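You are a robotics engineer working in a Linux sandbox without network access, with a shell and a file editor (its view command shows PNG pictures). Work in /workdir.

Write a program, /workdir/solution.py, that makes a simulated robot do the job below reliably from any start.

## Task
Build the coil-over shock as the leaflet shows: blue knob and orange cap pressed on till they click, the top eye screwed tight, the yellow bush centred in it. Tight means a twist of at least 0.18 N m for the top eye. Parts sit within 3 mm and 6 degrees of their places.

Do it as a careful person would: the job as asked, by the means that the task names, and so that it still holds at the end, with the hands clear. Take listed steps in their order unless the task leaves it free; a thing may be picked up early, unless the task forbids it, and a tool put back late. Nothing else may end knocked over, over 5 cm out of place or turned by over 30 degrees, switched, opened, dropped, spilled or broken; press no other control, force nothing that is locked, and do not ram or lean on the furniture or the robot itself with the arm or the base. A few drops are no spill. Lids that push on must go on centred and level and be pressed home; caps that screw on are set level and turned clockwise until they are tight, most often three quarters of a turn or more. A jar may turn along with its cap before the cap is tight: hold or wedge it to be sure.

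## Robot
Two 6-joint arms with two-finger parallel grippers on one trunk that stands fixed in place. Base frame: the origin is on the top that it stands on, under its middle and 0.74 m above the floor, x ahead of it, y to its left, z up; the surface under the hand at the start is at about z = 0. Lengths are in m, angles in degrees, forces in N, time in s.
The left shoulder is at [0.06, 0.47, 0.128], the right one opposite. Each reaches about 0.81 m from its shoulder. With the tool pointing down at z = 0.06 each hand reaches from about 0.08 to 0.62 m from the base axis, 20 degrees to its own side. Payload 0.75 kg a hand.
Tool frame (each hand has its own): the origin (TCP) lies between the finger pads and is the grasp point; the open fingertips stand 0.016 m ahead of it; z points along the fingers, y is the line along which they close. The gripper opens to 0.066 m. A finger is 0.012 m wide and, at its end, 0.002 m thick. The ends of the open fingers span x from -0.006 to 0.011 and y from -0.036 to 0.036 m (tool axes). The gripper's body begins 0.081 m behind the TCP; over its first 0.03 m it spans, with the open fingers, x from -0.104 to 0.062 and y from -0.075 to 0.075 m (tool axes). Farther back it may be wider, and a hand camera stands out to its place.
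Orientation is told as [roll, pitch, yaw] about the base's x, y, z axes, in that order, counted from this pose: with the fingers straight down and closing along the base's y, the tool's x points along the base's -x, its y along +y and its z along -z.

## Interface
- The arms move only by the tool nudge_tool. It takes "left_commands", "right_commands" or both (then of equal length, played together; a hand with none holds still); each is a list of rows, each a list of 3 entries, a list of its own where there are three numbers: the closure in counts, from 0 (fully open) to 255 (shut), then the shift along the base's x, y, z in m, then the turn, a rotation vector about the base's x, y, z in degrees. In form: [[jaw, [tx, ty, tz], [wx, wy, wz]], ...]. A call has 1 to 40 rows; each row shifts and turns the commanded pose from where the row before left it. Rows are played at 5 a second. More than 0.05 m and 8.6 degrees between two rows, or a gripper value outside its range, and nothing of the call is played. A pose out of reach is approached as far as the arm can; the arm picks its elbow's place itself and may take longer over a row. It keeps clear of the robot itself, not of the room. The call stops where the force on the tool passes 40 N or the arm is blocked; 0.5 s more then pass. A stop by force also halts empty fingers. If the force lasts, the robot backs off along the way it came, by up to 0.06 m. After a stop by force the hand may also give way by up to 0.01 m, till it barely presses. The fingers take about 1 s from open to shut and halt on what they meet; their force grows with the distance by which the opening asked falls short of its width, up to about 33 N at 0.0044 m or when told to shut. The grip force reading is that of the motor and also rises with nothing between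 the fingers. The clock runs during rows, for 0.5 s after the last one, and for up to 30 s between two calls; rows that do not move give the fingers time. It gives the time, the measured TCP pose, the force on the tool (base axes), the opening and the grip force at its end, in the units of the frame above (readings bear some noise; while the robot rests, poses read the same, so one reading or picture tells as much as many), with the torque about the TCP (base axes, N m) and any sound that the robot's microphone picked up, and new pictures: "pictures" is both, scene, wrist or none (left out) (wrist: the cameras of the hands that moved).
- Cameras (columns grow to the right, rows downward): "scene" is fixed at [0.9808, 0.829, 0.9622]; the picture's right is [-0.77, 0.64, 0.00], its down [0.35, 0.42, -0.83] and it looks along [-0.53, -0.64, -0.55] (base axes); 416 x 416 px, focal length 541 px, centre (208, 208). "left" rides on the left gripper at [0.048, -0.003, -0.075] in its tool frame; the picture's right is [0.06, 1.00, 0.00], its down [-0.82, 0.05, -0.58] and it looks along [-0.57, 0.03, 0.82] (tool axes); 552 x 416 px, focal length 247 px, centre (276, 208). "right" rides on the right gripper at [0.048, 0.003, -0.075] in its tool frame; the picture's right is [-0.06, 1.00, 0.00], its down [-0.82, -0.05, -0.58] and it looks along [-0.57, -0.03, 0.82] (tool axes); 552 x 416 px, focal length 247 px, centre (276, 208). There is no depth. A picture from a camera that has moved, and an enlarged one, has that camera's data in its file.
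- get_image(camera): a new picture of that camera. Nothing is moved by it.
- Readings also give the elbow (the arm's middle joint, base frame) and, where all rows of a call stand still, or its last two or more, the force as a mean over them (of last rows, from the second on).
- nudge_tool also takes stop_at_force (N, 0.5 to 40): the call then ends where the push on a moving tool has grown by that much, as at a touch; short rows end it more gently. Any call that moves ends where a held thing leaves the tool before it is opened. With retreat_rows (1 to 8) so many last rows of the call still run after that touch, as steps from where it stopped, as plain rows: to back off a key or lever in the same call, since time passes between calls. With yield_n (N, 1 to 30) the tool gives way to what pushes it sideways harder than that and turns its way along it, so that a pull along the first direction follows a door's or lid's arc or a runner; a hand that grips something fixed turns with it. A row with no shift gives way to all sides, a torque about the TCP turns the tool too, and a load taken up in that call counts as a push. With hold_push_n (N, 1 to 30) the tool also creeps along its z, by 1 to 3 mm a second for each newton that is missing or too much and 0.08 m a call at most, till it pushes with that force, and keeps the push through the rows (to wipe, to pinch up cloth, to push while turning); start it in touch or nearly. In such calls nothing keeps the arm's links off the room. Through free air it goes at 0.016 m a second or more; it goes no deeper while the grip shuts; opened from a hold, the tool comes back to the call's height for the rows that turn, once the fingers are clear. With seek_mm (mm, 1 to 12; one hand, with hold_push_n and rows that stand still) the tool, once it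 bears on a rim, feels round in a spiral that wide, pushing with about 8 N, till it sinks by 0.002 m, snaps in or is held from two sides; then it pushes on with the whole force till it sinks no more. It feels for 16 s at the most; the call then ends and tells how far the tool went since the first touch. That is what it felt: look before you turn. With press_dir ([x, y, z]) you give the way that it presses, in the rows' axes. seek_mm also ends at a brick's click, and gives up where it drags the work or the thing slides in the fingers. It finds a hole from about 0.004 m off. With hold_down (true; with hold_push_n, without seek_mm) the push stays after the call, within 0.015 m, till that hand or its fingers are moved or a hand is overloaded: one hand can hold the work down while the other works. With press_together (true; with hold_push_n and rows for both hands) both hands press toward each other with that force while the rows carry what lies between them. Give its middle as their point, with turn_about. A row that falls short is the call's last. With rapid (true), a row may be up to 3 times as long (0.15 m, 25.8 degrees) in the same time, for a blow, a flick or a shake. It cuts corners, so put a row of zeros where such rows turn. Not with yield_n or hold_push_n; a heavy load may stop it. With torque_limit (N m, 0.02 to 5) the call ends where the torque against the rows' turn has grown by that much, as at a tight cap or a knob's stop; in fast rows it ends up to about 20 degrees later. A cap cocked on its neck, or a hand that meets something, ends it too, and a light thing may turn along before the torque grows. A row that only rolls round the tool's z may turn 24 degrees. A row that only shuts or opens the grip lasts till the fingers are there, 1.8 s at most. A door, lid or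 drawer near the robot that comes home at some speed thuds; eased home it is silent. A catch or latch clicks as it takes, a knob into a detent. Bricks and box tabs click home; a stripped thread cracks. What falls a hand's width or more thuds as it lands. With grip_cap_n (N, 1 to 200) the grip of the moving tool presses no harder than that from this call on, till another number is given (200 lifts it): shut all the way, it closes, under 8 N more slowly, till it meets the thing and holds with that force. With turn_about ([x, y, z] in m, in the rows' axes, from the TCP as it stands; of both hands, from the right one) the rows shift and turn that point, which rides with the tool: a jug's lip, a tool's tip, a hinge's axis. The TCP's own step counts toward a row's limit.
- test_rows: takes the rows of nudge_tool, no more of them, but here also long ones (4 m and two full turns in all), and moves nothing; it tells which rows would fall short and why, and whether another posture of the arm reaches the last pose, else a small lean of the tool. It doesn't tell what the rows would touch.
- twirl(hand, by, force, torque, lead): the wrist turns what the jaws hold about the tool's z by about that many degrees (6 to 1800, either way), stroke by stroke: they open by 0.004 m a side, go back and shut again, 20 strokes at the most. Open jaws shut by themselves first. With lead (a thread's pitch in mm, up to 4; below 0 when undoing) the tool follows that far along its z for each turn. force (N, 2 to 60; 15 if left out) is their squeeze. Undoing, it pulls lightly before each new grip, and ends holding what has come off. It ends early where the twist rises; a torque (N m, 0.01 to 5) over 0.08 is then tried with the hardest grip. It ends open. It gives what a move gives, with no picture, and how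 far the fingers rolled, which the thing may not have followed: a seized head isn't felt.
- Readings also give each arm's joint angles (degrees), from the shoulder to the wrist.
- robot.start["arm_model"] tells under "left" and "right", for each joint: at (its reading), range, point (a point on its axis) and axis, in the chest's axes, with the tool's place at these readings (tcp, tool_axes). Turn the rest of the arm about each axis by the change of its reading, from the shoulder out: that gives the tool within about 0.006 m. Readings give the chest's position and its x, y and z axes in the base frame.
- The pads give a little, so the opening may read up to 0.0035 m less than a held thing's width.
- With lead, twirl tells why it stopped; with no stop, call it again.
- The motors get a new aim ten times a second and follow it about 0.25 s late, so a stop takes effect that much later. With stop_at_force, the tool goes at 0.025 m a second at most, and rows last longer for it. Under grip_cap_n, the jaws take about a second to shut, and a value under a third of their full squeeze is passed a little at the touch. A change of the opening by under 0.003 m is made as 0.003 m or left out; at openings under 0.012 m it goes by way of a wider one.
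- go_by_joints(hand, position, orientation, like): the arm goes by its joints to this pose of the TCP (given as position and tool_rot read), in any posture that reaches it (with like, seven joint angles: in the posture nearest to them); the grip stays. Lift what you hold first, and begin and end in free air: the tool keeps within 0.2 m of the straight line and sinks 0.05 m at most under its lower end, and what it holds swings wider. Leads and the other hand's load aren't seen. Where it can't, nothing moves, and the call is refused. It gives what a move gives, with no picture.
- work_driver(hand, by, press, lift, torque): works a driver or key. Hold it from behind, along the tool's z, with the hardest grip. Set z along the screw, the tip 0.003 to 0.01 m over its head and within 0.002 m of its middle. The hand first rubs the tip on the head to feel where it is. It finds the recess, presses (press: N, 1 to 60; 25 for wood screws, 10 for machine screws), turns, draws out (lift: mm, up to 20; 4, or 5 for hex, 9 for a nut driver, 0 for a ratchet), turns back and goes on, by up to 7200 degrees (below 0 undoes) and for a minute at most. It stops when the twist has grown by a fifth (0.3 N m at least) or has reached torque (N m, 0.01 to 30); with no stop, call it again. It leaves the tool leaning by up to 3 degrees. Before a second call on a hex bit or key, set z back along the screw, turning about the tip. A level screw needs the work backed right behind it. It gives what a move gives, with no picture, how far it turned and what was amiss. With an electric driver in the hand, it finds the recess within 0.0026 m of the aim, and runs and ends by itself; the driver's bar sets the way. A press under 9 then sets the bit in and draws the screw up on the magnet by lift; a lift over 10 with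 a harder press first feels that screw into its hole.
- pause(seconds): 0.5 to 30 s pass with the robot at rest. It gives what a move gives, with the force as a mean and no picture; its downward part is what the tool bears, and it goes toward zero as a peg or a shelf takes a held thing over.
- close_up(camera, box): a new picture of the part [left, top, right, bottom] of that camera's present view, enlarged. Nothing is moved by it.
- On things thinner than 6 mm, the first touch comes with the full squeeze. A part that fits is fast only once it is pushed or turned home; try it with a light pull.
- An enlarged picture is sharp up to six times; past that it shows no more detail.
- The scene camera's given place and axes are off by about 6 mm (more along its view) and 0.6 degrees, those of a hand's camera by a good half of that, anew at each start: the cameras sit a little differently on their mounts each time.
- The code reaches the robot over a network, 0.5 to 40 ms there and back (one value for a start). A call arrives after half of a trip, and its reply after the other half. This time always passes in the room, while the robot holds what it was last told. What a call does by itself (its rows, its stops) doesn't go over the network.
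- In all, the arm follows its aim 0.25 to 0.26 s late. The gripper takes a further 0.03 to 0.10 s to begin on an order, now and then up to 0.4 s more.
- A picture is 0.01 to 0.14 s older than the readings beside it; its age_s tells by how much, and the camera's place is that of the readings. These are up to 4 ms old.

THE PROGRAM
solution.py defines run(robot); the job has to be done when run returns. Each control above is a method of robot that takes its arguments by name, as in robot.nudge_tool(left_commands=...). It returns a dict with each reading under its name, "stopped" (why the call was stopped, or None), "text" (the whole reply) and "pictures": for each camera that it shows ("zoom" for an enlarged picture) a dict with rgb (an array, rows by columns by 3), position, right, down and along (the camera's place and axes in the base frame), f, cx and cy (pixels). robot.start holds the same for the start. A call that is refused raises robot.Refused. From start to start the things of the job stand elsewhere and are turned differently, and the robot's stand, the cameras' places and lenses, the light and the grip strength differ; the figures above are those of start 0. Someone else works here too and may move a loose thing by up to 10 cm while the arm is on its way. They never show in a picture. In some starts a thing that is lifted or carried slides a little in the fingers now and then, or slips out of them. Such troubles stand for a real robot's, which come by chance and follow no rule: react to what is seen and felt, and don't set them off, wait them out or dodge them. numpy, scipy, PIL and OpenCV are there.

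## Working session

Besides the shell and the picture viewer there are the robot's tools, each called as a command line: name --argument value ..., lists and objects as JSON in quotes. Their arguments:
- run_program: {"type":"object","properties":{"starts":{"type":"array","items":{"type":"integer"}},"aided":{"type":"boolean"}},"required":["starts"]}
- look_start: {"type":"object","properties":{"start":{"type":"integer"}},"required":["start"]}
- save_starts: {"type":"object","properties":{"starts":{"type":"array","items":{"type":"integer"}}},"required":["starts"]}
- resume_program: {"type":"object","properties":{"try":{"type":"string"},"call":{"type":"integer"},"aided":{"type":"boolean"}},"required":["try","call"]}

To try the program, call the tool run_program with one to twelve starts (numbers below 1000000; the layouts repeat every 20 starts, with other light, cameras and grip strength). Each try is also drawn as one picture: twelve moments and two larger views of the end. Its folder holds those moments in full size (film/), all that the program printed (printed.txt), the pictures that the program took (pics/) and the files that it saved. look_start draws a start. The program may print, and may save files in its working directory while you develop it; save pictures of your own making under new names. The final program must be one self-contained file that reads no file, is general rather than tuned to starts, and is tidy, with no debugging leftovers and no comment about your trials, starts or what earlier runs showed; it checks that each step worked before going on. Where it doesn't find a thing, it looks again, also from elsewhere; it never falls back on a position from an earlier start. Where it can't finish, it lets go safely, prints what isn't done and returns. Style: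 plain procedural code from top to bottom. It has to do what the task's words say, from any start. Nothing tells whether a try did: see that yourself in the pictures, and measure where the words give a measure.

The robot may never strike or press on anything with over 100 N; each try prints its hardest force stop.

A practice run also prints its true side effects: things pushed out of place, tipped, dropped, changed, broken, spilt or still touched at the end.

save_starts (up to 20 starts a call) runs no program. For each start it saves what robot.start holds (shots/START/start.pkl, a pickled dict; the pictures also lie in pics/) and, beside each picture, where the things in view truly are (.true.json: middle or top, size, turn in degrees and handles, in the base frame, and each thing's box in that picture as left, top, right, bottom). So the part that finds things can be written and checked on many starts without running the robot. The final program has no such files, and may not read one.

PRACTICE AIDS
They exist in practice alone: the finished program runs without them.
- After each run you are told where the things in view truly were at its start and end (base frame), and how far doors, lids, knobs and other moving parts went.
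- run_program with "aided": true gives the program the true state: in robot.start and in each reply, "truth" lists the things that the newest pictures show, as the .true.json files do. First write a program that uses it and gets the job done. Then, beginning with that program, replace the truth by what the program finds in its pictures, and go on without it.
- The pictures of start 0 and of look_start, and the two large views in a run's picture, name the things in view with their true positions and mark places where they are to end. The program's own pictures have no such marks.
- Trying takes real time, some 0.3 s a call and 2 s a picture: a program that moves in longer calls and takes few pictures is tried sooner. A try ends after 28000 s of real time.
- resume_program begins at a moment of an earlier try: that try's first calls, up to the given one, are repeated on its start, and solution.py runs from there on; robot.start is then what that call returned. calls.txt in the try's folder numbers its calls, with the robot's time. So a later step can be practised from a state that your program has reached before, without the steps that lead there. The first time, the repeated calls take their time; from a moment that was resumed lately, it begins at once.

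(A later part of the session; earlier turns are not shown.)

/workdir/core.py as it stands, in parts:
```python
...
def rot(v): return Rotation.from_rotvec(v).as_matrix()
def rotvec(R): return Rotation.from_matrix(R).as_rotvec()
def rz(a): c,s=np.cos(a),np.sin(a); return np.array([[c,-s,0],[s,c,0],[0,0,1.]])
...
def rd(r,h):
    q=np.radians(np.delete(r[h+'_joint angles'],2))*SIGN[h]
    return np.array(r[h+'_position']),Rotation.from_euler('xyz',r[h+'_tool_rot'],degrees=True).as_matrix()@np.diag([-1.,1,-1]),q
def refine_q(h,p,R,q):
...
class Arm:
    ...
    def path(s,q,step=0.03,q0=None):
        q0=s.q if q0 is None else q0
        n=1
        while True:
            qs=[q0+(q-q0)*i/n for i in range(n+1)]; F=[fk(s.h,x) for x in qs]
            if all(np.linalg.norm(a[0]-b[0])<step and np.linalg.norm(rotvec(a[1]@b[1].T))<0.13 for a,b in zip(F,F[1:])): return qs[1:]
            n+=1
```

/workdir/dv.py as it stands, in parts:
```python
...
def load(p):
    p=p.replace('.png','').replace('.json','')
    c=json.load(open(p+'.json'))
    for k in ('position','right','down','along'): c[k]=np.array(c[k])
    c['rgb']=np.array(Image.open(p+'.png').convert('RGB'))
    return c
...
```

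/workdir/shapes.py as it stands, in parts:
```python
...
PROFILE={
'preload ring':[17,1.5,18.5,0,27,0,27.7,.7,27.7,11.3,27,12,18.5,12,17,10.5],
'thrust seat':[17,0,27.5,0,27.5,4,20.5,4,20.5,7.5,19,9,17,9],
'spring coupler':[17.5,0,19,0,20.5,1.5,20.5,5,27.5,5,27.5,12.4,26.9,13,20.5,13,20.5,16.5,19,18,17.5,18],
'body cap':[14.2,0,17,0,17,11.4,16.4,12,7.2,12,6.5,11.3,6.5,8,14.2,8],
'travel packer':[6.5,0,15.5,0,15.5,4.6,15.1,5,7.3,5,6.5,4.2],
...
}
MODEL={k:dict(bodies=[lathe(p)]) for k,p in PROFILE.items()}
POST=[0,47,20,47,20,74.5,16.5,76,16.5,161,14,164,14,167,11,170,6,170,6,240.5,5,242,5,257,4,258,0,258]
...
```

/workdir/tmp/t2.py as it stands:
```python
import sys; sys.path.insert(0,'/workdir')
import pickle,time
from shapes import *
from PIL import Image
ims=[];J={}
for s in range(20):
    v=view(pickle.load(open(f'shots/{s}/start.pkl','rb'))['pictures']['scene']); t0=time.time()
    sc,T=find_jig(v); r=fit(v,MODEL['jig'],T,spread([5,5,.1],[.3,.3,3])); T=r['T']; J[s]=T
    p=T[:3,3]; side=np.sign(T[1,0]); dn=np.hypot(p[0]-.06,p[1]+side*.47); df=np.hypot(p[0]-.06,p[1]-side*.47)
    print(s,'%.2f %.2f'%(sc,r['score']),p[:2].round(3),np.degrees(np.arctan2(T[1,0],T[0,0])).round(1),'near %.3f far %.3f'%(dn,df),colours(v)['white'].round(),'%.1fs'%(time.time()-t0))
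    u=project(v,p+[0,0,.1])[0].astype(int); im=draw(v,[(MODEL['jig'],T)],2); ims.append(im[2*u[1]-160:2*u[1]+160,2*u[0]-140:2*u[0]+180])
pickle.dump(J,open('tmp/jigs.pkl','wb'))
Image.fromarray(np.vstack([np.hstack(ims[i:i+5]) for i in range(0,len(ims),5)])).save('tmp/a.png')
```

```bash
cd /workdir; cat > vis.py <<'E'
import numpy as np, cv2
from scipy.spatial import ConvexHull
from core import rot, rotvec, rz, ry, Rotation
RNG=np.random.default_rng(0)
def unit(v): return v/np.linalg.norm(v,axis=-1,keepdims=True)
def pose(R=None,t=(0,0,0)):
    T=np.eye(4); T[:3,:3]=np.eye(3) if R is None else R; T[:3,3]=t; return T
def inv(T): return pose(T[:3,:3].T,-T[:3,:3].T@T[:3,3])
def xf(T,P): return np.asarray(P)@T[:3,:3].T+T[:3,3]
def nudge(T,d): return pose(rot(d[3:])@T[:3,:3],T[:3,3]+d[:3])
def gap(T,T0): return np.r_[T[:3,3]-T0[:3,3],rotvec(T[:3,:3]@T0[:3,:3].T)]
def grid(xs,ys,zs): return np.stack(np.meshgrid(xs,ys,zs,indexing='ij'),-1).reshape(-1,3).astype(float)
def ramp(x,a,b): return np.clip((x-a)/(b-a),0,1)
def skew(p): return np.array([[0,-p[2],p[1]],[p[2],0,-p[0]],[-p[1],p[0],0]])
def spread(mm,deg): return np.diag(np.r_[np.broadcast_to(mm,3)/1000,np.radians(np.broadcast_to(deg,3))]**2)
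def lever(pivot,origin):
    A=np.eye(6); A[:3,3:]=-skew(origin-pivot); return A
def view(c):
    R=np.array([c['right'],c['down'],c['along']]).T; U,_,V=np.linalg.svd(R)
    return dict(rgb=c['rgb'].astype(np.float32),T=pose(U@V,c['position']),f=c['f'],c=np.array([c['cx'],c['cy']])-0.5,maps={},hide=[])
def project(v,P):
    Q=xf(inv(v['T']),P); z=np.maximum(Q[...,2:],1e-4); return v['c']+v['f']*Q[...,:2]/z,Q[...,2]
def inside(v,uv,z,margin=3):
    h,w=v['rgb'].shape[:2]; return (z>0.02)&(uv>margin).all(-1)&(uv<[w-1-margin,h-1-margin]).all(-1)
def sample(img,uv):
    uv=np.clip(uv,-9,9999).astype(np.float32); m=uv.reshape(len(uv),-1,2)
    return cv2.remap(img,m[...,0],m[...,1],cv2.INTER_LINEAR,borderMode=cv2.BORDER_REPLICATE).reshape(uv.shape[:-1]+img.shape[2:])
def table_white(v):
    uv,z=project(v,grid(np.linspace(0,.33,23),np.linspace(-.4,.4,55),[0])); uv=uv[inside(v,uv,z)]
    if len(uv)<20: return np.array([150.,168,175])
    c=sample(v['rgb'],uv); c=c[(c[:,1]>c[:,0]*1.02)&(c[:,2]<1.25*c[:,1])&(c[:,1]>70)]
    return np.median(c[c[:,1]>=np.percentile(c[:,1],30)],0) if len(c)>10 else np.array([150.,168,175])
HUES=dict(gold=(37,11,.3,.5),blue=(-135,20,.25,.45),red=(0,11,.35,.55),orange=(15,9,.3,.45),green=(130,30,.2,.35))
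def layer(v,name):
    M=v['maps']
    if name in M: return M[name]
    if name=='soft': out=cv2.GaussianBlur(v['rgb'],(0,0),0.7)
    elif name=='fine':
        L=np.log(cv2.GaussianBlur(v['rgb'],(0,0),1.2)+40); gx,gy=cv2.Sobel(L,-1,1,0)/8,cv2.Sobel(L,-1,0,1)/8
        G=np.dstack([(gx*gx-gy*gy).sum(2),(2*gx*gy).sum(2)]); out=G/(np.linalg.norm(G,axis=2,keepdims=True)+0.025**2)
    elif name=='coarse': out=1.5*cv2.GaussianBlur(layer(v,'fine'),(0,0),3)
    elif name=='hsv':
        if 'white' not in v: v['white']=table_white(v)
        n=(layer(v,'soft')+6)/(v['white']+6); r,g,b=np.moveaxis(n,2,0); top=n.max(2)
        out=np.dstack([np.degrees(np.arctan2(np.sqrt(3)*(g-b),2*r-g-b)),(top-n.min(2))/np.maximum(top,0.25),top])
    else:
        hue,sat,top=np.moveaxis(layer(v,'hsv'),2,0)
        if name in HUES: mid,half,s0,s1=HUES[name]; out=ramp(np.abs((hue-mid+180)%360-180),half+8,half)*ramp(sat,s0,s1)
        elif name=='dark': out=ramp(top,.7,.45)*ramp(sat,.55,.4)
        else: out=ramp(top,.5,.65)*ramp(sat,.25,.15)
    M[name]=out.astype(np.float32); return M[name]
def lathe(points,colour=None,T=None): return dict(profile=np.array(points,float).reshape(-1,2)/1000,T=np.eye(4) if T is None else T,colour=colour)
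def block(points,colour=None):
    P=np.array(points,float)/1000; H=ConvexHull(P)
    lines=[P[np.intersect1d(H.simplices[i],H.simplices[j])] for i,nb in enumerate(H.neighbors) for j in nb if j>i and H.equations[i,:3]@H.equations[j,:3]<0.999]
    return dict(planes=H.equations,lines=lines,colour=colour)
def cast(bodies,origin,D):
    """distance along unit rays to the first surface"""
    best=np.full(len(D),np.inf)
    for b in bodies:
        with np.errstate(all='ignore'):
            if 'planes' in b:
                s=D@b['planes'][:,:3].T; t=-(b['planes'][:,:3]@origin+b['planes'][:,3])/s
                near,far=np.where(s<0,t,0).max(1),np.where(s>0,t,np.inf).min(1); best=np.minimum(best,np.where(near<far,near,np.inf))
            if 'profile' not in b: continue
            o=xf(inv(b['T']),origin); d=D@b['T'][:3,:3]
            (r0,z0),(r1,z1)=b['profile'].T,np.roll(b['profile'],-1,0).T
            flat=np.abs(z1-z0)<1e-6; k=(r1-r0)/np.where(flat,1,z1-z0); dz=d[:,2:]
            a=r0+k*(o[2]-z0); s=k*dz
            A=(d[:,:2]**2).sum(1,keepdims=True)-s*s; B=(d[:,:2]@o[:2])[:,None]-a*s; C=o[:2]@o[:2]-a*a
            root=np.sqrt(B*B-A*C)
            for t in ((-B-root)/A,(-B+root)/A):
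                z=o[2]+t*dz; ok=~flat&(t>0)&((z-z0)*(z-z1)<=0)&(r0+r1>0)
                best=np.minimum(best,np.where(ok,t,np.inf).min(1))
            t=(z0-o[2])/dz; r=np.hypot(o[0]+t*d[:,:1],o[1]+t*d[:,1:2])
            best=np.minimum(best,np.where(flat&(t>0)&((r-r0)*(r-r1)<=0),t,np.inf).min(1))
    return best
def body_edges(b,eye,step):
    P,D,I=[],[],[]
    if 'lines' in b:
        for i,(a,c) in enumerate(b['lines']):
            n=max(1,int(np.linalg.norm(c-a)/step)); s=(np.arange(n)+.5)/n; P.append(a+np.outer(s,c-a)); D.append(np.tile(unit(c-a),(n,1))); I.append(np.c_[np.full(n,i),s])
        return np.vstack(P),np.vstack(D),np.vstack(I)
    o=xf(inv(b['T']),eye); rho,az=np.hypot(o[0],o[1]),np.arctan2(o[1],o[0]); pr=b['profile']
    for i,((r,z),(r1,z1)) in enumerate(zip(pr,np.roll(pr,-1,0))):
        if r>0:
            n=max(8,int(2*np.pi*r/step)); a=az+(np.arange(n)+.5)*2*np.pi/n
            P.append(np.c_[r*np.cos(a),r*np.sin(a),np.full(n,z)]); D.append(np.c_[-np.sin(a),np.cos(a),np.zeros(n)]); I.append(np.tile([i,0.],(n,1)))
        if abs(z1-z)>0.5*step and r+r1>0:
            c=(r+(r1-r)/(z1-z)*(o[2]-z))/max(rho,1e-6)
            for a in ((az+np.arccos(c),az-np.arccos(c)) if abs(c)<1 else ()):
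                n=max(1,int(abs(z1-z)/step)); s=(np.arange(n)+.5)/n
                p0,p1=np.array([r*np.cos(a),r*np.sin(a),z]),np.array([r1*np.cos(a),r1*np.sin(a),z1])
                P.append(p0+np.outer(s,p1-p0)); D.append(np.tile(unit(p1-p0),(n,1))); I.append(np.c_[np.full(n,i),s])
    return xf(b['T'],np.vstack(P)),np.vstack(D)@b['T'][:3,:3].T,np.vstack(I)
def edges(v,model,T,spacing=4.):
    eye=xf(inv(T),v['T'][:3,3]); px=max(np.linalg.norm(eye-model.get('middle',0)),0.06)/v['f']
    E=[body_edges(b,eye,spacing*px) for b in model['bodies']]
    P,D=np.vstack([e[0] for e in E]),np.vstack([e[1] for e in E]); I=np.vstack([np.c_[np.full(len(e[2]),k),e[2]] for k,e in enumerate(E)])
    uv,z=project(v,xf(T,P)); V=P-eye; dist=np.linalg.norm(V,axis=1); V/=dist[:,None]; N=np.cross(V,D); sine=np.linalg.norm(N,axis=1); N/=sine[:,None]+1e-9
    k=np.flatnonzero(inside(v,uv,z)&(sine>0.15)); k=k[cast(model['bodies'],eye,V[k])>dist[k]-0.001]
    for om,oT in v['hide']: k=k[cast(om['bodies'],xf(inv(oT),v['T'][:3,3]),V[k]@(inv(oT)@T)[:3,:3].T)>dist[k]]
    a,b=[cast(model['bodies'],eye,unit(V[k]*dist[k,None]+s*N[k]))>dist[k]+0.03 for s in (2e-4,-2e-4)]
    N[k]*=np.where(b&~a,-1,1)[:,None]; outline=a!=b
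    kept=np.flatnonzero(outline)
    if len(kept) and len(kept)<len(k):
        crease=np.flatnonzero(~outline); near=np.linalg.norm(uv[k[crease],None]-uv[k[kept]],axis=2).min(1)
        kept=np.r_[kept,crease[near>0.7*spacing]]; k,outline=k[kept],outline[kept]
    return dict(P=P[k],D=D[k],N=N[k],outline=outline,id=I[k],colour=np.array([b['colour'] or '' for b in model['bodies']])[I[k,0].astype(int)])
def image_edges(v,E,T):
    X=xf(T,E['P']); uv,z=project(v,X); t=unit(project(v,X+1e-4*E['D']@T[:3,:3].T)[0]-uv); n=np.c_[-t[:,1],t[:,0]]
    n*=np.sign(((project(v,X+1e-4*E['N']@T[:3,:3].T)[0]-uv)*n).sum(1))[:,None]
    g=np.c_[n,-(n*(uv-v['c'])).sum(1)/v['f']]*(v['f']/z)[:,None]@v['T'][:3,:3].T
    return uv,n,np.c_[g,np.cross(X-T[:3,3],g)]
def support(v,E,n,uv,level):
    """how well each set of image points (K,N,2) lies on edges of the right direction and colour"""
    G=sample(layer(v,level),uv); s=np.maximum(G[...,0]*(n[:,0]**2-n[:,1]**2)+G[...,1]*2*n[:,0]*n[:,1],0); out=4 if level=='coarse' else 2
    for c in set(E['colour'])-{''}:
        k=E['outline']&(E['colour']==c)
        if k.any(): s[:,k]+=0.7*(sample(layer(v,c),uv[:,k]-out*n[k])-0.7*sample(layer(v,c),uv[:,k]+out*n[k]))
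    w=np.where(E['outline'],2.,1.); return s@w/w.sum()
def peaks(v,uv,n,reach):
    k=np.arange(-reach-2,reach+3.); t=np.c_[n[:,1],-n[:,0]]
    S=sample(layer(v,'soft'),uv[:,None,None]+k[None,:,None,None]*n[:,None,None]+np.array([-1.5,0,1.5])[None,None,:,None]*t[:,None,None]).mean(2)
    G=np.linalg.norm(S[:,2:]-S[:,:-2],axis=2); a,b,c=G[:,:-2],G[:,1:-1],G[:,2:]
    rel=(b/(S[:,2:-2].mean(2)+40))**2
    return k[2:-2]+np.clip(0.5*(a-c)/np.minimum(a-2*b+c,-1e-6),-.5,.5),np.where((b>a)&(b>=c),rel/(rel+0.1**2),0)
def rough(v,model,T0,cov,tries):
    E=edges(v,model,T0,6.)
    if len(E['P'])<10: return []
    k=RNG.permutation(len(E['P']))[:160]; E={key:a[k] for key,a in E.items()}; uv,n,J=image_edges(v,E,T0); X=E['P']@T0[:3,:3].T; W=np.linalg.inv(cov)
    reach=np.clip(3*np.sqrt(np.percentile(((J@cov)*J).sum(1),80)),4,120); r=np.arange(-reach,reach+1,max(2,reach/25)); S=np.stack(np.meshgrid(r,r),-1)
    A=np.linalg.solve(J.T@J/100+W,J.T@n/100); x=S@A.T
    s=(support(v,E,n,uv+S.reshape(-1,1,2),'coarse').reshape(S.shape[:2])-0.004*((x@W)*x).sum(-1)).astype(np.float32)
    top=np.argwhere(s==cv2.dilate(s,np.ones((5,5)))); top=top[np.argsort(-s[tuple(top.T)])[:tries]]; found=[]
    for mean in x[tuple(top.T)]:
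        C=np.linalg.inv(W+J.T@J/len(J)/10**2)
        for level in ('coarse',)*3+('fine',)*4:
            d=mean+RNG.standard_normal((300,6))@np.linalg.cholesky(C).T; d[0]=mean
            Y=X@Rotation.from_rotvec(d[:,3:]).as_matrix().transpose(0,2,1)+(T0[:3,3]+d[:,:3])[:,None]
            q=support(v,E,n,project(v,Y)[0],level)-0.004*((d@W)*d).sum(1); elite=d[np.argsort(-q)[:20]]
            C=0.25*C+0.75*np.cov(elite.T); mean=0.5*(elite[0]+elite.mean(0))
        found.append(nudge(T0,mean))
    return found
def polish(v,model,T,T0,W):
    for sigmas in ((2,1.7,1.4,1.2,1.2),(1.2,1,.8,.8,.8,.8)):
        E=edges(v,model,T)
        if len(E['P'])<10: return None
        uv,n,J=image_edges(v,E,T); d,s=peaks(v,uv,n,6); x0=gap(T0,T); x=np.zeros(6)
        for sg in sigmas:
            w=s*np.exp(-0.5*((d-(J@x)[:,None])/sg)**2); tot=w.sum(1); target=(w*d).sum(1)/(tot+1e-9); k=tot/(tot+0.15)*np.where(E['outline'],1,.5)/(2.5*sg)**2
            H=(J.T*k)@J; x=np.linalg.solve(H+W,J.T@(k*target)+W@x0)
        T=nudge(T,x)
    hit=(s*np.exp(-0.5*(d-(J@x)[:,None])**2)).max(1); wt=np.where(E['outline'],2.,1.); score=hit@wt/wt.sum(); off=(x-x0)@W@(x-x0)
    both=support(v,E,n,project(v,xf(T,E['P']))[0][None],'fine')[0]
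    return dict(T=T,H=H,score=score,off=off,n=len(hit),rank=score+0.5*both-0.005*off,both=both)
def fit(v,model,T0,cov,tries=3):
    """pose of a model near T0 (prior covariance cov of shift and turn about its origin)"""
    W=np.linalg.inv(cov); found=[polish(v,model,T,T0,W) for T in (rough(v,model,T0,cov,tries) if tries else [T0])]
    return max((r for r in found if r),key=lambda r:r['rank'],default=None)
def draw(v,items,scale=2,img=None):
    im=cv2.resize(v['rgb'].astype(np.uint8),None,fx=scale,fy=scale,interpolation=cv2.INTER_CUBIC) if img is None else img
    for model,T in items:
        E=edges(v,model,T,6.); uv,_=project(v,xf(T,E['P']))
        for p,o in zip(uv,E['outline']): cv2.circle(im,tuple(np.round(((p+.5)*scale-.5)*16).astype(int).tolist()),14,(255,0,255) if o else (255,0,0),-1,cv2.LINE_AA,4)
    return im
E
python3 - <<'E'
s=open('shapes.py').read()
s=s[:s.index("MODEL={k")]+'''COLOUR={'preload ring':'gold','spring coupler':'dark','body cap':'orange','travel packer':'green','bump cone':'gold','adjuster knob':'blue','eye bush':'gold'}
MODEL={k:dict(bodies=[lathe(p,COLOUR.get(k))]) for k,p in PROFILE.items()}
RES_AT=0.085
BOLT=[0,8,7,8,7,9,0,9]
MODEL['jig']=dict(bodies=[lathe([0,47,20,47,20,74.5,17,76,0,76]),lathe([0,76,16.5,76,16.5,161,14,164,0,164],'dark'),
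   lathe([0,164,14,164,14,167,11,170,6,170,6,240.5,5,242,5,257,4,258,0,258]),
   lathe([0,50,18,50,18,119,15,122,0,122],'gold',pose(None,[RES_AT,0,0])),lathe([0,122,4,122,4,128,3,129,0,129],None,pose(None,[RES_AT,0,0])),
   block(grid([-47,143],[-55,55],[0,8]),'dark'),block(grid([-17,17],[-22,-13],[8,44]),'blue'),block(grid([-17,17],[13,22],[8,44]),'blue')]+[lathe(BOLT,'gold',pose(None,[x,y,0])) for x in(-0.037,0.133) for y in(-.045,.045)],middle=np.array([0.03,0,0.12]))
def finger_edges(width):
    A,B,up,out,wa,wl=np.array([[13.1,0,16.6],[3.3,0,16.5],[-9.7,0,-55],[22,21,-21],[9,0,-5],[20.1,0,-47.2]])/1000+[0,width/2,0]
    return dict(bodies=[dict(lines=[np.array(l)*[1,s,1] for s in(1,-1) for l in ((A,B),(B,(B+up)/2),(A,out),((wa+wl)/2,wl))],colour=None)])
def finger_solids(width):
    F=np.array([[14,0,17.5],[2,0,17.5],[-13,0,-65],[29,0,-45],[29,0,-70],[27,27,-42],[-13,27,-65],[29,27,-70]])+[0,500*width,0]
    return dict(bodies=[block(F*[1,s,1]) for s in (1,-1)])
def find_jig(v):
    ring=np.array([[x,y,0] for x in np.linspace(-.055,.151,8) for y in(-.067,.067)]+[[x,y,0] for x in(-.06,.156) for y in np.linspace(-.05,.05,4)])
    cues=[('dark',grid(np.linspace(-.025,.12,6),[-.044,.044],[.008]),1),('dark',grid([-.037,.133],[-.02,0,.02],[.008]),.5),('table',ring,1),('gold',grid([RES_AT],[-.01,0,.01],np.linspace(.065,.11,4)),1),
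      ('blue',grid([-.012,.012],[-.018,.018],[.02,.035]),1),('dark',grid([0],[0],np.linspace(.1,.15,4)),.5),('gold',grid([-.037,.133],[-.045,.045],[.011]),1)]
    best=(-1,None)
    for side in (1,-1):
        G=grid(np.arange(.08,.25,.003),-side*np.arange(-.08,.16,.003),[0]); yaw=side*np.pi/2
        s=sum(w*sample(layer(v,k),project(v,G[:,None]+P@rz(yaw).T)[0]).mean(1) for k,P,w in cues)
        if s.max()>best[0]: best=(s.max(),pose(rz(yaw),G[s.argmax()]))
    return best
'''
open('shapes.py','w').write(s)
E
cat > tmp/t4.py <<'E'
import sys; sys.path.insert(0,'/workdir')
import pickle,time
from shapes import *
from core import *
from PIL import Image
L=[];ims=[]
for s in range(20):
    d=pickle.load(open(f'shots/{s}/start.pkl','rb'))
    for h in ('left','right'):
        p,R,q=rd(d,h); v=view(d['pictures'][h]); m=finger_edges(0.066); T0=pose(R,p); r=fit(v,m,T0,spread(3,.4))
        G=inv(T0)@r['T']; L.append(np.r_[G[:3,3]*1000,np.degrees(rotvec(G[:3,:3])),r['score']])
        if len(ims)<4: ims.append(draw(v,[(m,r['T'])],1.5)[150:480])
L=np.array(L); print(L[:12].round(2)); print(L.mean(0),L.std(0),L[:,-1].min())
Image.fromarray(np.vstack([np.hstack(ims[i:i+2]) for i in range(0,len(ims),2)])).save('tmp/a.png')
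E
python3 tmp/t4.py; sed -i 's/,colours(v)\[.white.\].round()//' tmp/t2.py;  cp tmp/a.png tmp/b.png; python3 tmp/t2.py
```

```text
[[-5.27 -0.73  0.81 -0.06  0.12 -0.01  0.57]
 [-7.29  0.18  2.42  0.04  0.12 -0.01  0.53]
 [-4.39 -1.17 -0.34 -0.03  0.03 -0.03  0.57]
 [ 1.05  1.93 -6.14  0.11 -0.09 -0.11  0.69]
 [-1.77 -1.45 -5.16 -0.08  0.13  0.05  0.63]
 [-4.68  1.62 -1.78  0.1   0.25 -0.01  0.5 ]
 [-8.63  0.64  2.23 -0.18 -0.    0.01  0.53]
 [-0.89  4.21 -6.99 -0.04  0.4   0.    0.58]
 [-4.8   1.76  2.72  0.18 -0.04 -0.03  0.63]
 [-6.45  1.33 -3.83  0.04  0.14 -0.07  0.58]
 [-4.94 -0.18 -5.76 -0.12  0.24 -0.    0.55]
 [-8.02 -1.4  -0.27  0.12  0.09 -0.03  0.52]]
[-3.8967  0.1304 -2.5159 -0.0133  0.0517 -0.0152  0.5987] [3.0837 1.8815 3.2071 0.1487 0.179  0.0736 0.0656] 0.45107806727955363
0 3.60 0.78 [ 0.128 -0.101] 90.3 near 0.375 far 0.575 0.1s
1 4.36 0.76 [ 0.169 -0.002] -90.1 near 0.485 far 0.480 0.1s
2 3.29 0.69 [0.137 0.052] -87.5 near 0.425 far 0.528 0.1s
3 3.06 0.75 [0.169 0.089] -90.4 near 0.396 far 0.570 0.1s
4 3.40 0.76 [ 0.13  -0.096] 89.8 near 0.380 far 0.570 0.1s
5 3.35 0.77 [ 0.181 -0.002] -89.8 near 0.488 far 0.483 0.1s
6 3.64 0.78 [ 0.13  -0.095] 90.2 near 0.382 far 0.569 0.1s
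7 4.31 0.81 [0.153 0.027] -90.6 near 0.453 far 0.505 0.1s
8 3.36 0.77 [0.159 0.037] -90.0 near 0.444 far 0.517 0.1s
9 3.68 0.79 [ 0.171 -0.034] 90.2 near 0.450 far 0.516 0.1s
10 3.48 0.79 [ 0.135 -0.088] 90.0 near 0.389 far 0.563 0.1s
11 3.29 0.74 [ 0.16  -0.028] -89.7 near 0.508 far 0.453 0.1s
12 3.19 0.76 [ 0.173 -0.008] -90.7 near 0.491 far 0.476 0.1s
13 3.99 0.77 [0.112 0.045] -90.5 near 0.428 far 0.518 0.1s
14 3.31 0.69 [ 0.145 -0.067] 89.6 near 0.412 far 0.544 0.1s
15 4.27 0.75 [0.163 0.   ] -90.1 near 0.481 far 0.482 0.1s
16 3.56 0.74 [ 0.129 -0.075] 89.2 near 0.401 far 0.550 0.1s
17 3.47 0.62 [ 0.13 -0.09] 90.2 near 0.386 far 0.565 0.1s
18 4.38 0.77 [0.161 0.043] -90.1 near 0.439 far 0.522 0.1s
19 3.32 0.78 [ 0.158 -0.011] -89.9 near 0.491 far 0.470 0.1s
```

View /workdir/tmp/b.png

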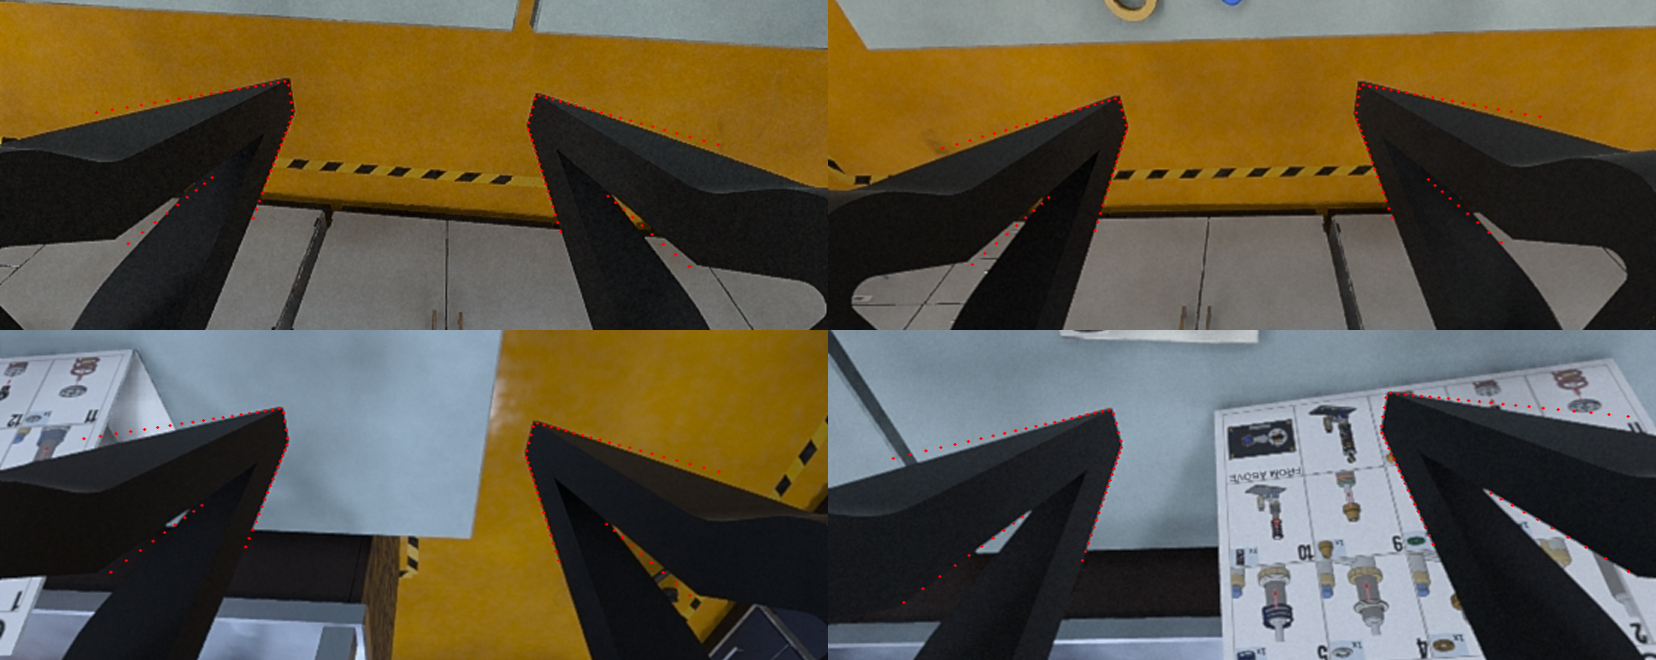

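```bash
cd /workdir && ls -la . tmp runs && cat core.py
```

```text
.:
total 68
drwxr-xr-x  8 agent agent  4096 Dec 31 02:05 .
drwxr-xr-x 22 root  root   4096 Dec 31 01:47 ..
drwxr-xr-x  2 agent agent  4096 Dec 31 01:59 __pycache__
-rw-r--r--  1 agent agent  2990 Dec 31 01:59 core.py
-rw-r--r--  1 agent agent   815 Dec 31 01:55 dv.py
-rw-r--r--  1 agent agent  2123 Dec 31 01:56 kin.py
drwxr-xr-x  2 agent agent  4096 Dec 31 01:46 pics
drwxr-xr-x 13 agent agent  4096 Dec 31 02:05 runs
-rw-r--r--  1 agent agent  2888 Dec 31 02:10 shapes.py
drwxr-xr-x 22 agent agent  4096 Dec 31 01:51 shots
-rw-r--r--  1 agent agent  1706 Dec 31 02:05 solution.py
drwxr-xr-x  3 agent agent  4096 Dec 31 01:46 start0
drwxr-xr-x  2 agent agent  4096 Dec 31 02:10 tmp
-rw-r--r--  1 agent agent 11508 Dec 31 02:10 vis.py

runs:
total 52
drwxr-xr-x 13 agent agent 4096 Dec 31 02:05 .
drwxr-xr-x  8 agent agent 4096 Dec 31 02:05 ..
drwxr-xr-x  3 agent agent 4096 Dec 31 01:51 002_start1
drwxr-xr-x  4 agent agent 4096 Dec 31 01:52 003_start3
drwxr-xr-x  4 agent agent 4096 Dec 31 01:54 004_start16
drwxr-xr-x  4 agent agent 4096 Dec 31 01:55 005_start10
drwxr-xr-x  4 agent agent 4096 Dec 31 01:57 006_start10
drwxr-xr-x  4 agent agent 4096 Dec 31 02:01 007_start10
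drwxr-xr-x  4 agent agent 4096 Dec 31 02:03 008_start10
drwxr-xr-x  4 agent agent 4096 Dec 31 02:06 009_start0
drwxr-xr-x  4 agent agent 4096 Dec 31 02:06 009_start12
drwxr-xr-x  4 agent agent 4096 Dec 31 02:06 009_start17
drwxr-xr-x  4 agent agent 4096 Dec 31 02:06 009_start3

tmp:
total 107904
drwxr-xr-x 2 agent agent     4096 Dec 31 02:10 .
drwxr-xr-x 8 agent agent     4096 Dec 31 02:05 ..
-rw-r--r-- 1 agent agent  2922268 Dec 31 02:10 a.png
-rw-r--r-- 1 agent agent  1222547 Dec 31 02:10 b.png
-rw-r--r-- 1 agent agent     1958 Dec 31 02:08 ba.py
-rw-r--r-- 1 agent agent 89338321 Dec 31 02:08 ba0.pkl
-rw-r--r-- 1 agent agent     3362 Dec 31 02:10 jigs.pkl
-rw-r--r-- 1 agent agent  3352573 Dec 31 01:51 m0.png
-rw-r--r-- 1 agent agent  3426760 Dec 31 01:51 m1.png
-rw-r--r-- 1 agent agent  3365196 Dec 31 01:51 m2.png
-rw-r--r-- 1 agent agent  3390791 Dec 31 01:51 m3.png
-rw-r--r-- 1 agent agent  3417361 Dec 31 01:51 m4.png
-rw-r--r-- 1 agent agent      624 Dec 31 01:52 mont.py
-rw-r--r-- 1 agent agent      457 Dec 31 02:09 mount.pkl
-rw-r--r-- 1 agent agent      855 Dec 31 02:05 t1.py
-rw-r--r-- 1 agent agent      867 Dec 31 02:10 t2.py
-rw-r--r-- 1 agent agent      468 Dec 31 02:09 t3.py
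-rw-r--r-- 1 agent agent      695 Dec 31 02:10 t4.py
import numpy as np, cv2
from scipy.spatial.transform import Rotation
np.set_printoptions(precision=4,suppress=True,linewidth=170)
SHOULDER={'left':np.array([0.06,0.47,0.128]),'right':np.array([0.06,-0.47,0.128])}
SIGN={'left':np.array([-1,1,1,-1,1,-1.]),'right':np.ones(6)}
UPPER=np.array([0.06,0,0.3]); FORE=0.3; HAND=0.1997
def rot(v): return Rotation.from_rotvec(v).as_matrix()
def rotvec(R): return Rotation.from_matrix(R).as_rotvec()
def rz(a): c,s=np.cos(a),np.sin(a); return np.array([[c,-s,0],[s,c,0],[0,0,1.]])
def ry(a): c,s=np.cos(a),np.sin(a); return np.array([[c,0,s],[0,1.,0],[-s,0,c]])
def chain(h,q):
    R1=rz(q[0]); R2=R1@ry(q[1]); s=SHOULDER[h]; e=s+R2@UPPER; R3=R2@ry(q[2]); w=e+FORE*R3[:,2]
    R4=R3@rz(q[3]); R5=R4@ry(q[4]); R6=R5@rz(q[5]); p=w+HAND*R6[:,2]
    return p,R6,np.array([s,s,e,w,w,w]),np.array([R1[:,2],R2[:,1],R3[:,1],R3[:,2],R5[:,1],R6[:,2]])
def fk(h,q): return chain(h,q)[:2]
def planar(h,p,tilt,roll=0.):
    d=np.array(p)-SHOULDER[h]; r=np.hypot(d[0],d[1])-HAND*np.sin(tilt); z=d[2]+HAND*np.cos(tilt)
    U=np.hypot(UPPER[0],UPPER[2]); off=np.arctan2(UPPER[0],UPPER[2]); D=np.hypot(r,z)
    c=(D*D-U*U-FORE**2)/(2*U*FORE)
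    if abs(c)>1: return None
    b=np.arccos(c); a=np.arctan2(r,z)-np.arctan2(FORE*np.sin(b),U+FORE*np.cos(b))
    q2=a-off; q3=b+off
    return np.array([np.arctan2(d[1],d[0]),q2,q3,0,np.pi-tilt-q2-q3,roll])
def rd(r,h):
    q=np.radians(np.delete(r[h+'_joint angles'],2))*SIGN[h]
    return np.array(r[h+'_position']),Rotation.from_euler('xyz',r[h+'_tool_rot'],degrees=True).as_matrix()@np.diag([-1.,1,-1]),q
def refine_q(h,p,R,q):
    q0=q.copy()
    for _ in range(2):
        P,Rq,O,A=chain(h,q)
        J=np.vstack([np.cross(A,P-O).T/1e-4,A.T/1e-3,np.eye(6)/1e-3]); e=np.r_[(p-P)/1e-4,rotvec(R@Rq.T)/1e-3,(q0-q)/1e-3]
        q=q+np.linalg.lstsq(J,e,rcond=None)[0]
    return q
class Arm:
    def __init__(s,robot,h):
        s.r=robot;s.h=h;s.last=robot.start;s.jaw=0
        s.p,s.R,q=rd(robot.start,h); s.q=refine_q(h,s.p,s.R,q)
    def meas(s): return refine_q(s.h,*rd(s.last,s.h))
    def sync(s,q):
        p,R=fk(s.h,q); rpy=Rotation.from_matrix(R@np.diag([-1.,1,-1])).as_euler('xyz',degrees=True)
        s.last=s.r.go_by_joints(hand=s.h,position=p.tolist(),orientation=rpy.tolist(),like=np.insert(np.degrees(q*SIGN[s.h]),2,0).tolist()); s.p,s.R,s.q=p,R,q.copy()
    def play(s,qs,**kw):
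        rows=[]
        for q in qs:
            p,R=fk(s.h,q); rows.append([s.jaw,(p-s.p).tolist(),np.degrees(rotvec(R@s.R.T)).tolist()]); s.p,s.R,s.q=p,R,q.copy()
        for i in range(0,len(rows),40): s.last=s.r.nudge_tool(**{s.h+'_commands':rows[i:i+40]},**kw)
        return s.last
    def path(s,q,step=0.03,q0=None):
        q0=s.q if q0 is None else q0
        n=1
        while True:
            qs=[q0+(q-q0)*i/n for i in range(n+1)]; F=[fk(s.h,x) for x in qs]
            if all(np.linalg.norm(a[0]-b[0])<step and np.linalg.norm(rotvec(a[1]@b[1].T))<0.13 for a,b in zip(F,F[1:])): return qs[1:]
            n+=1
```

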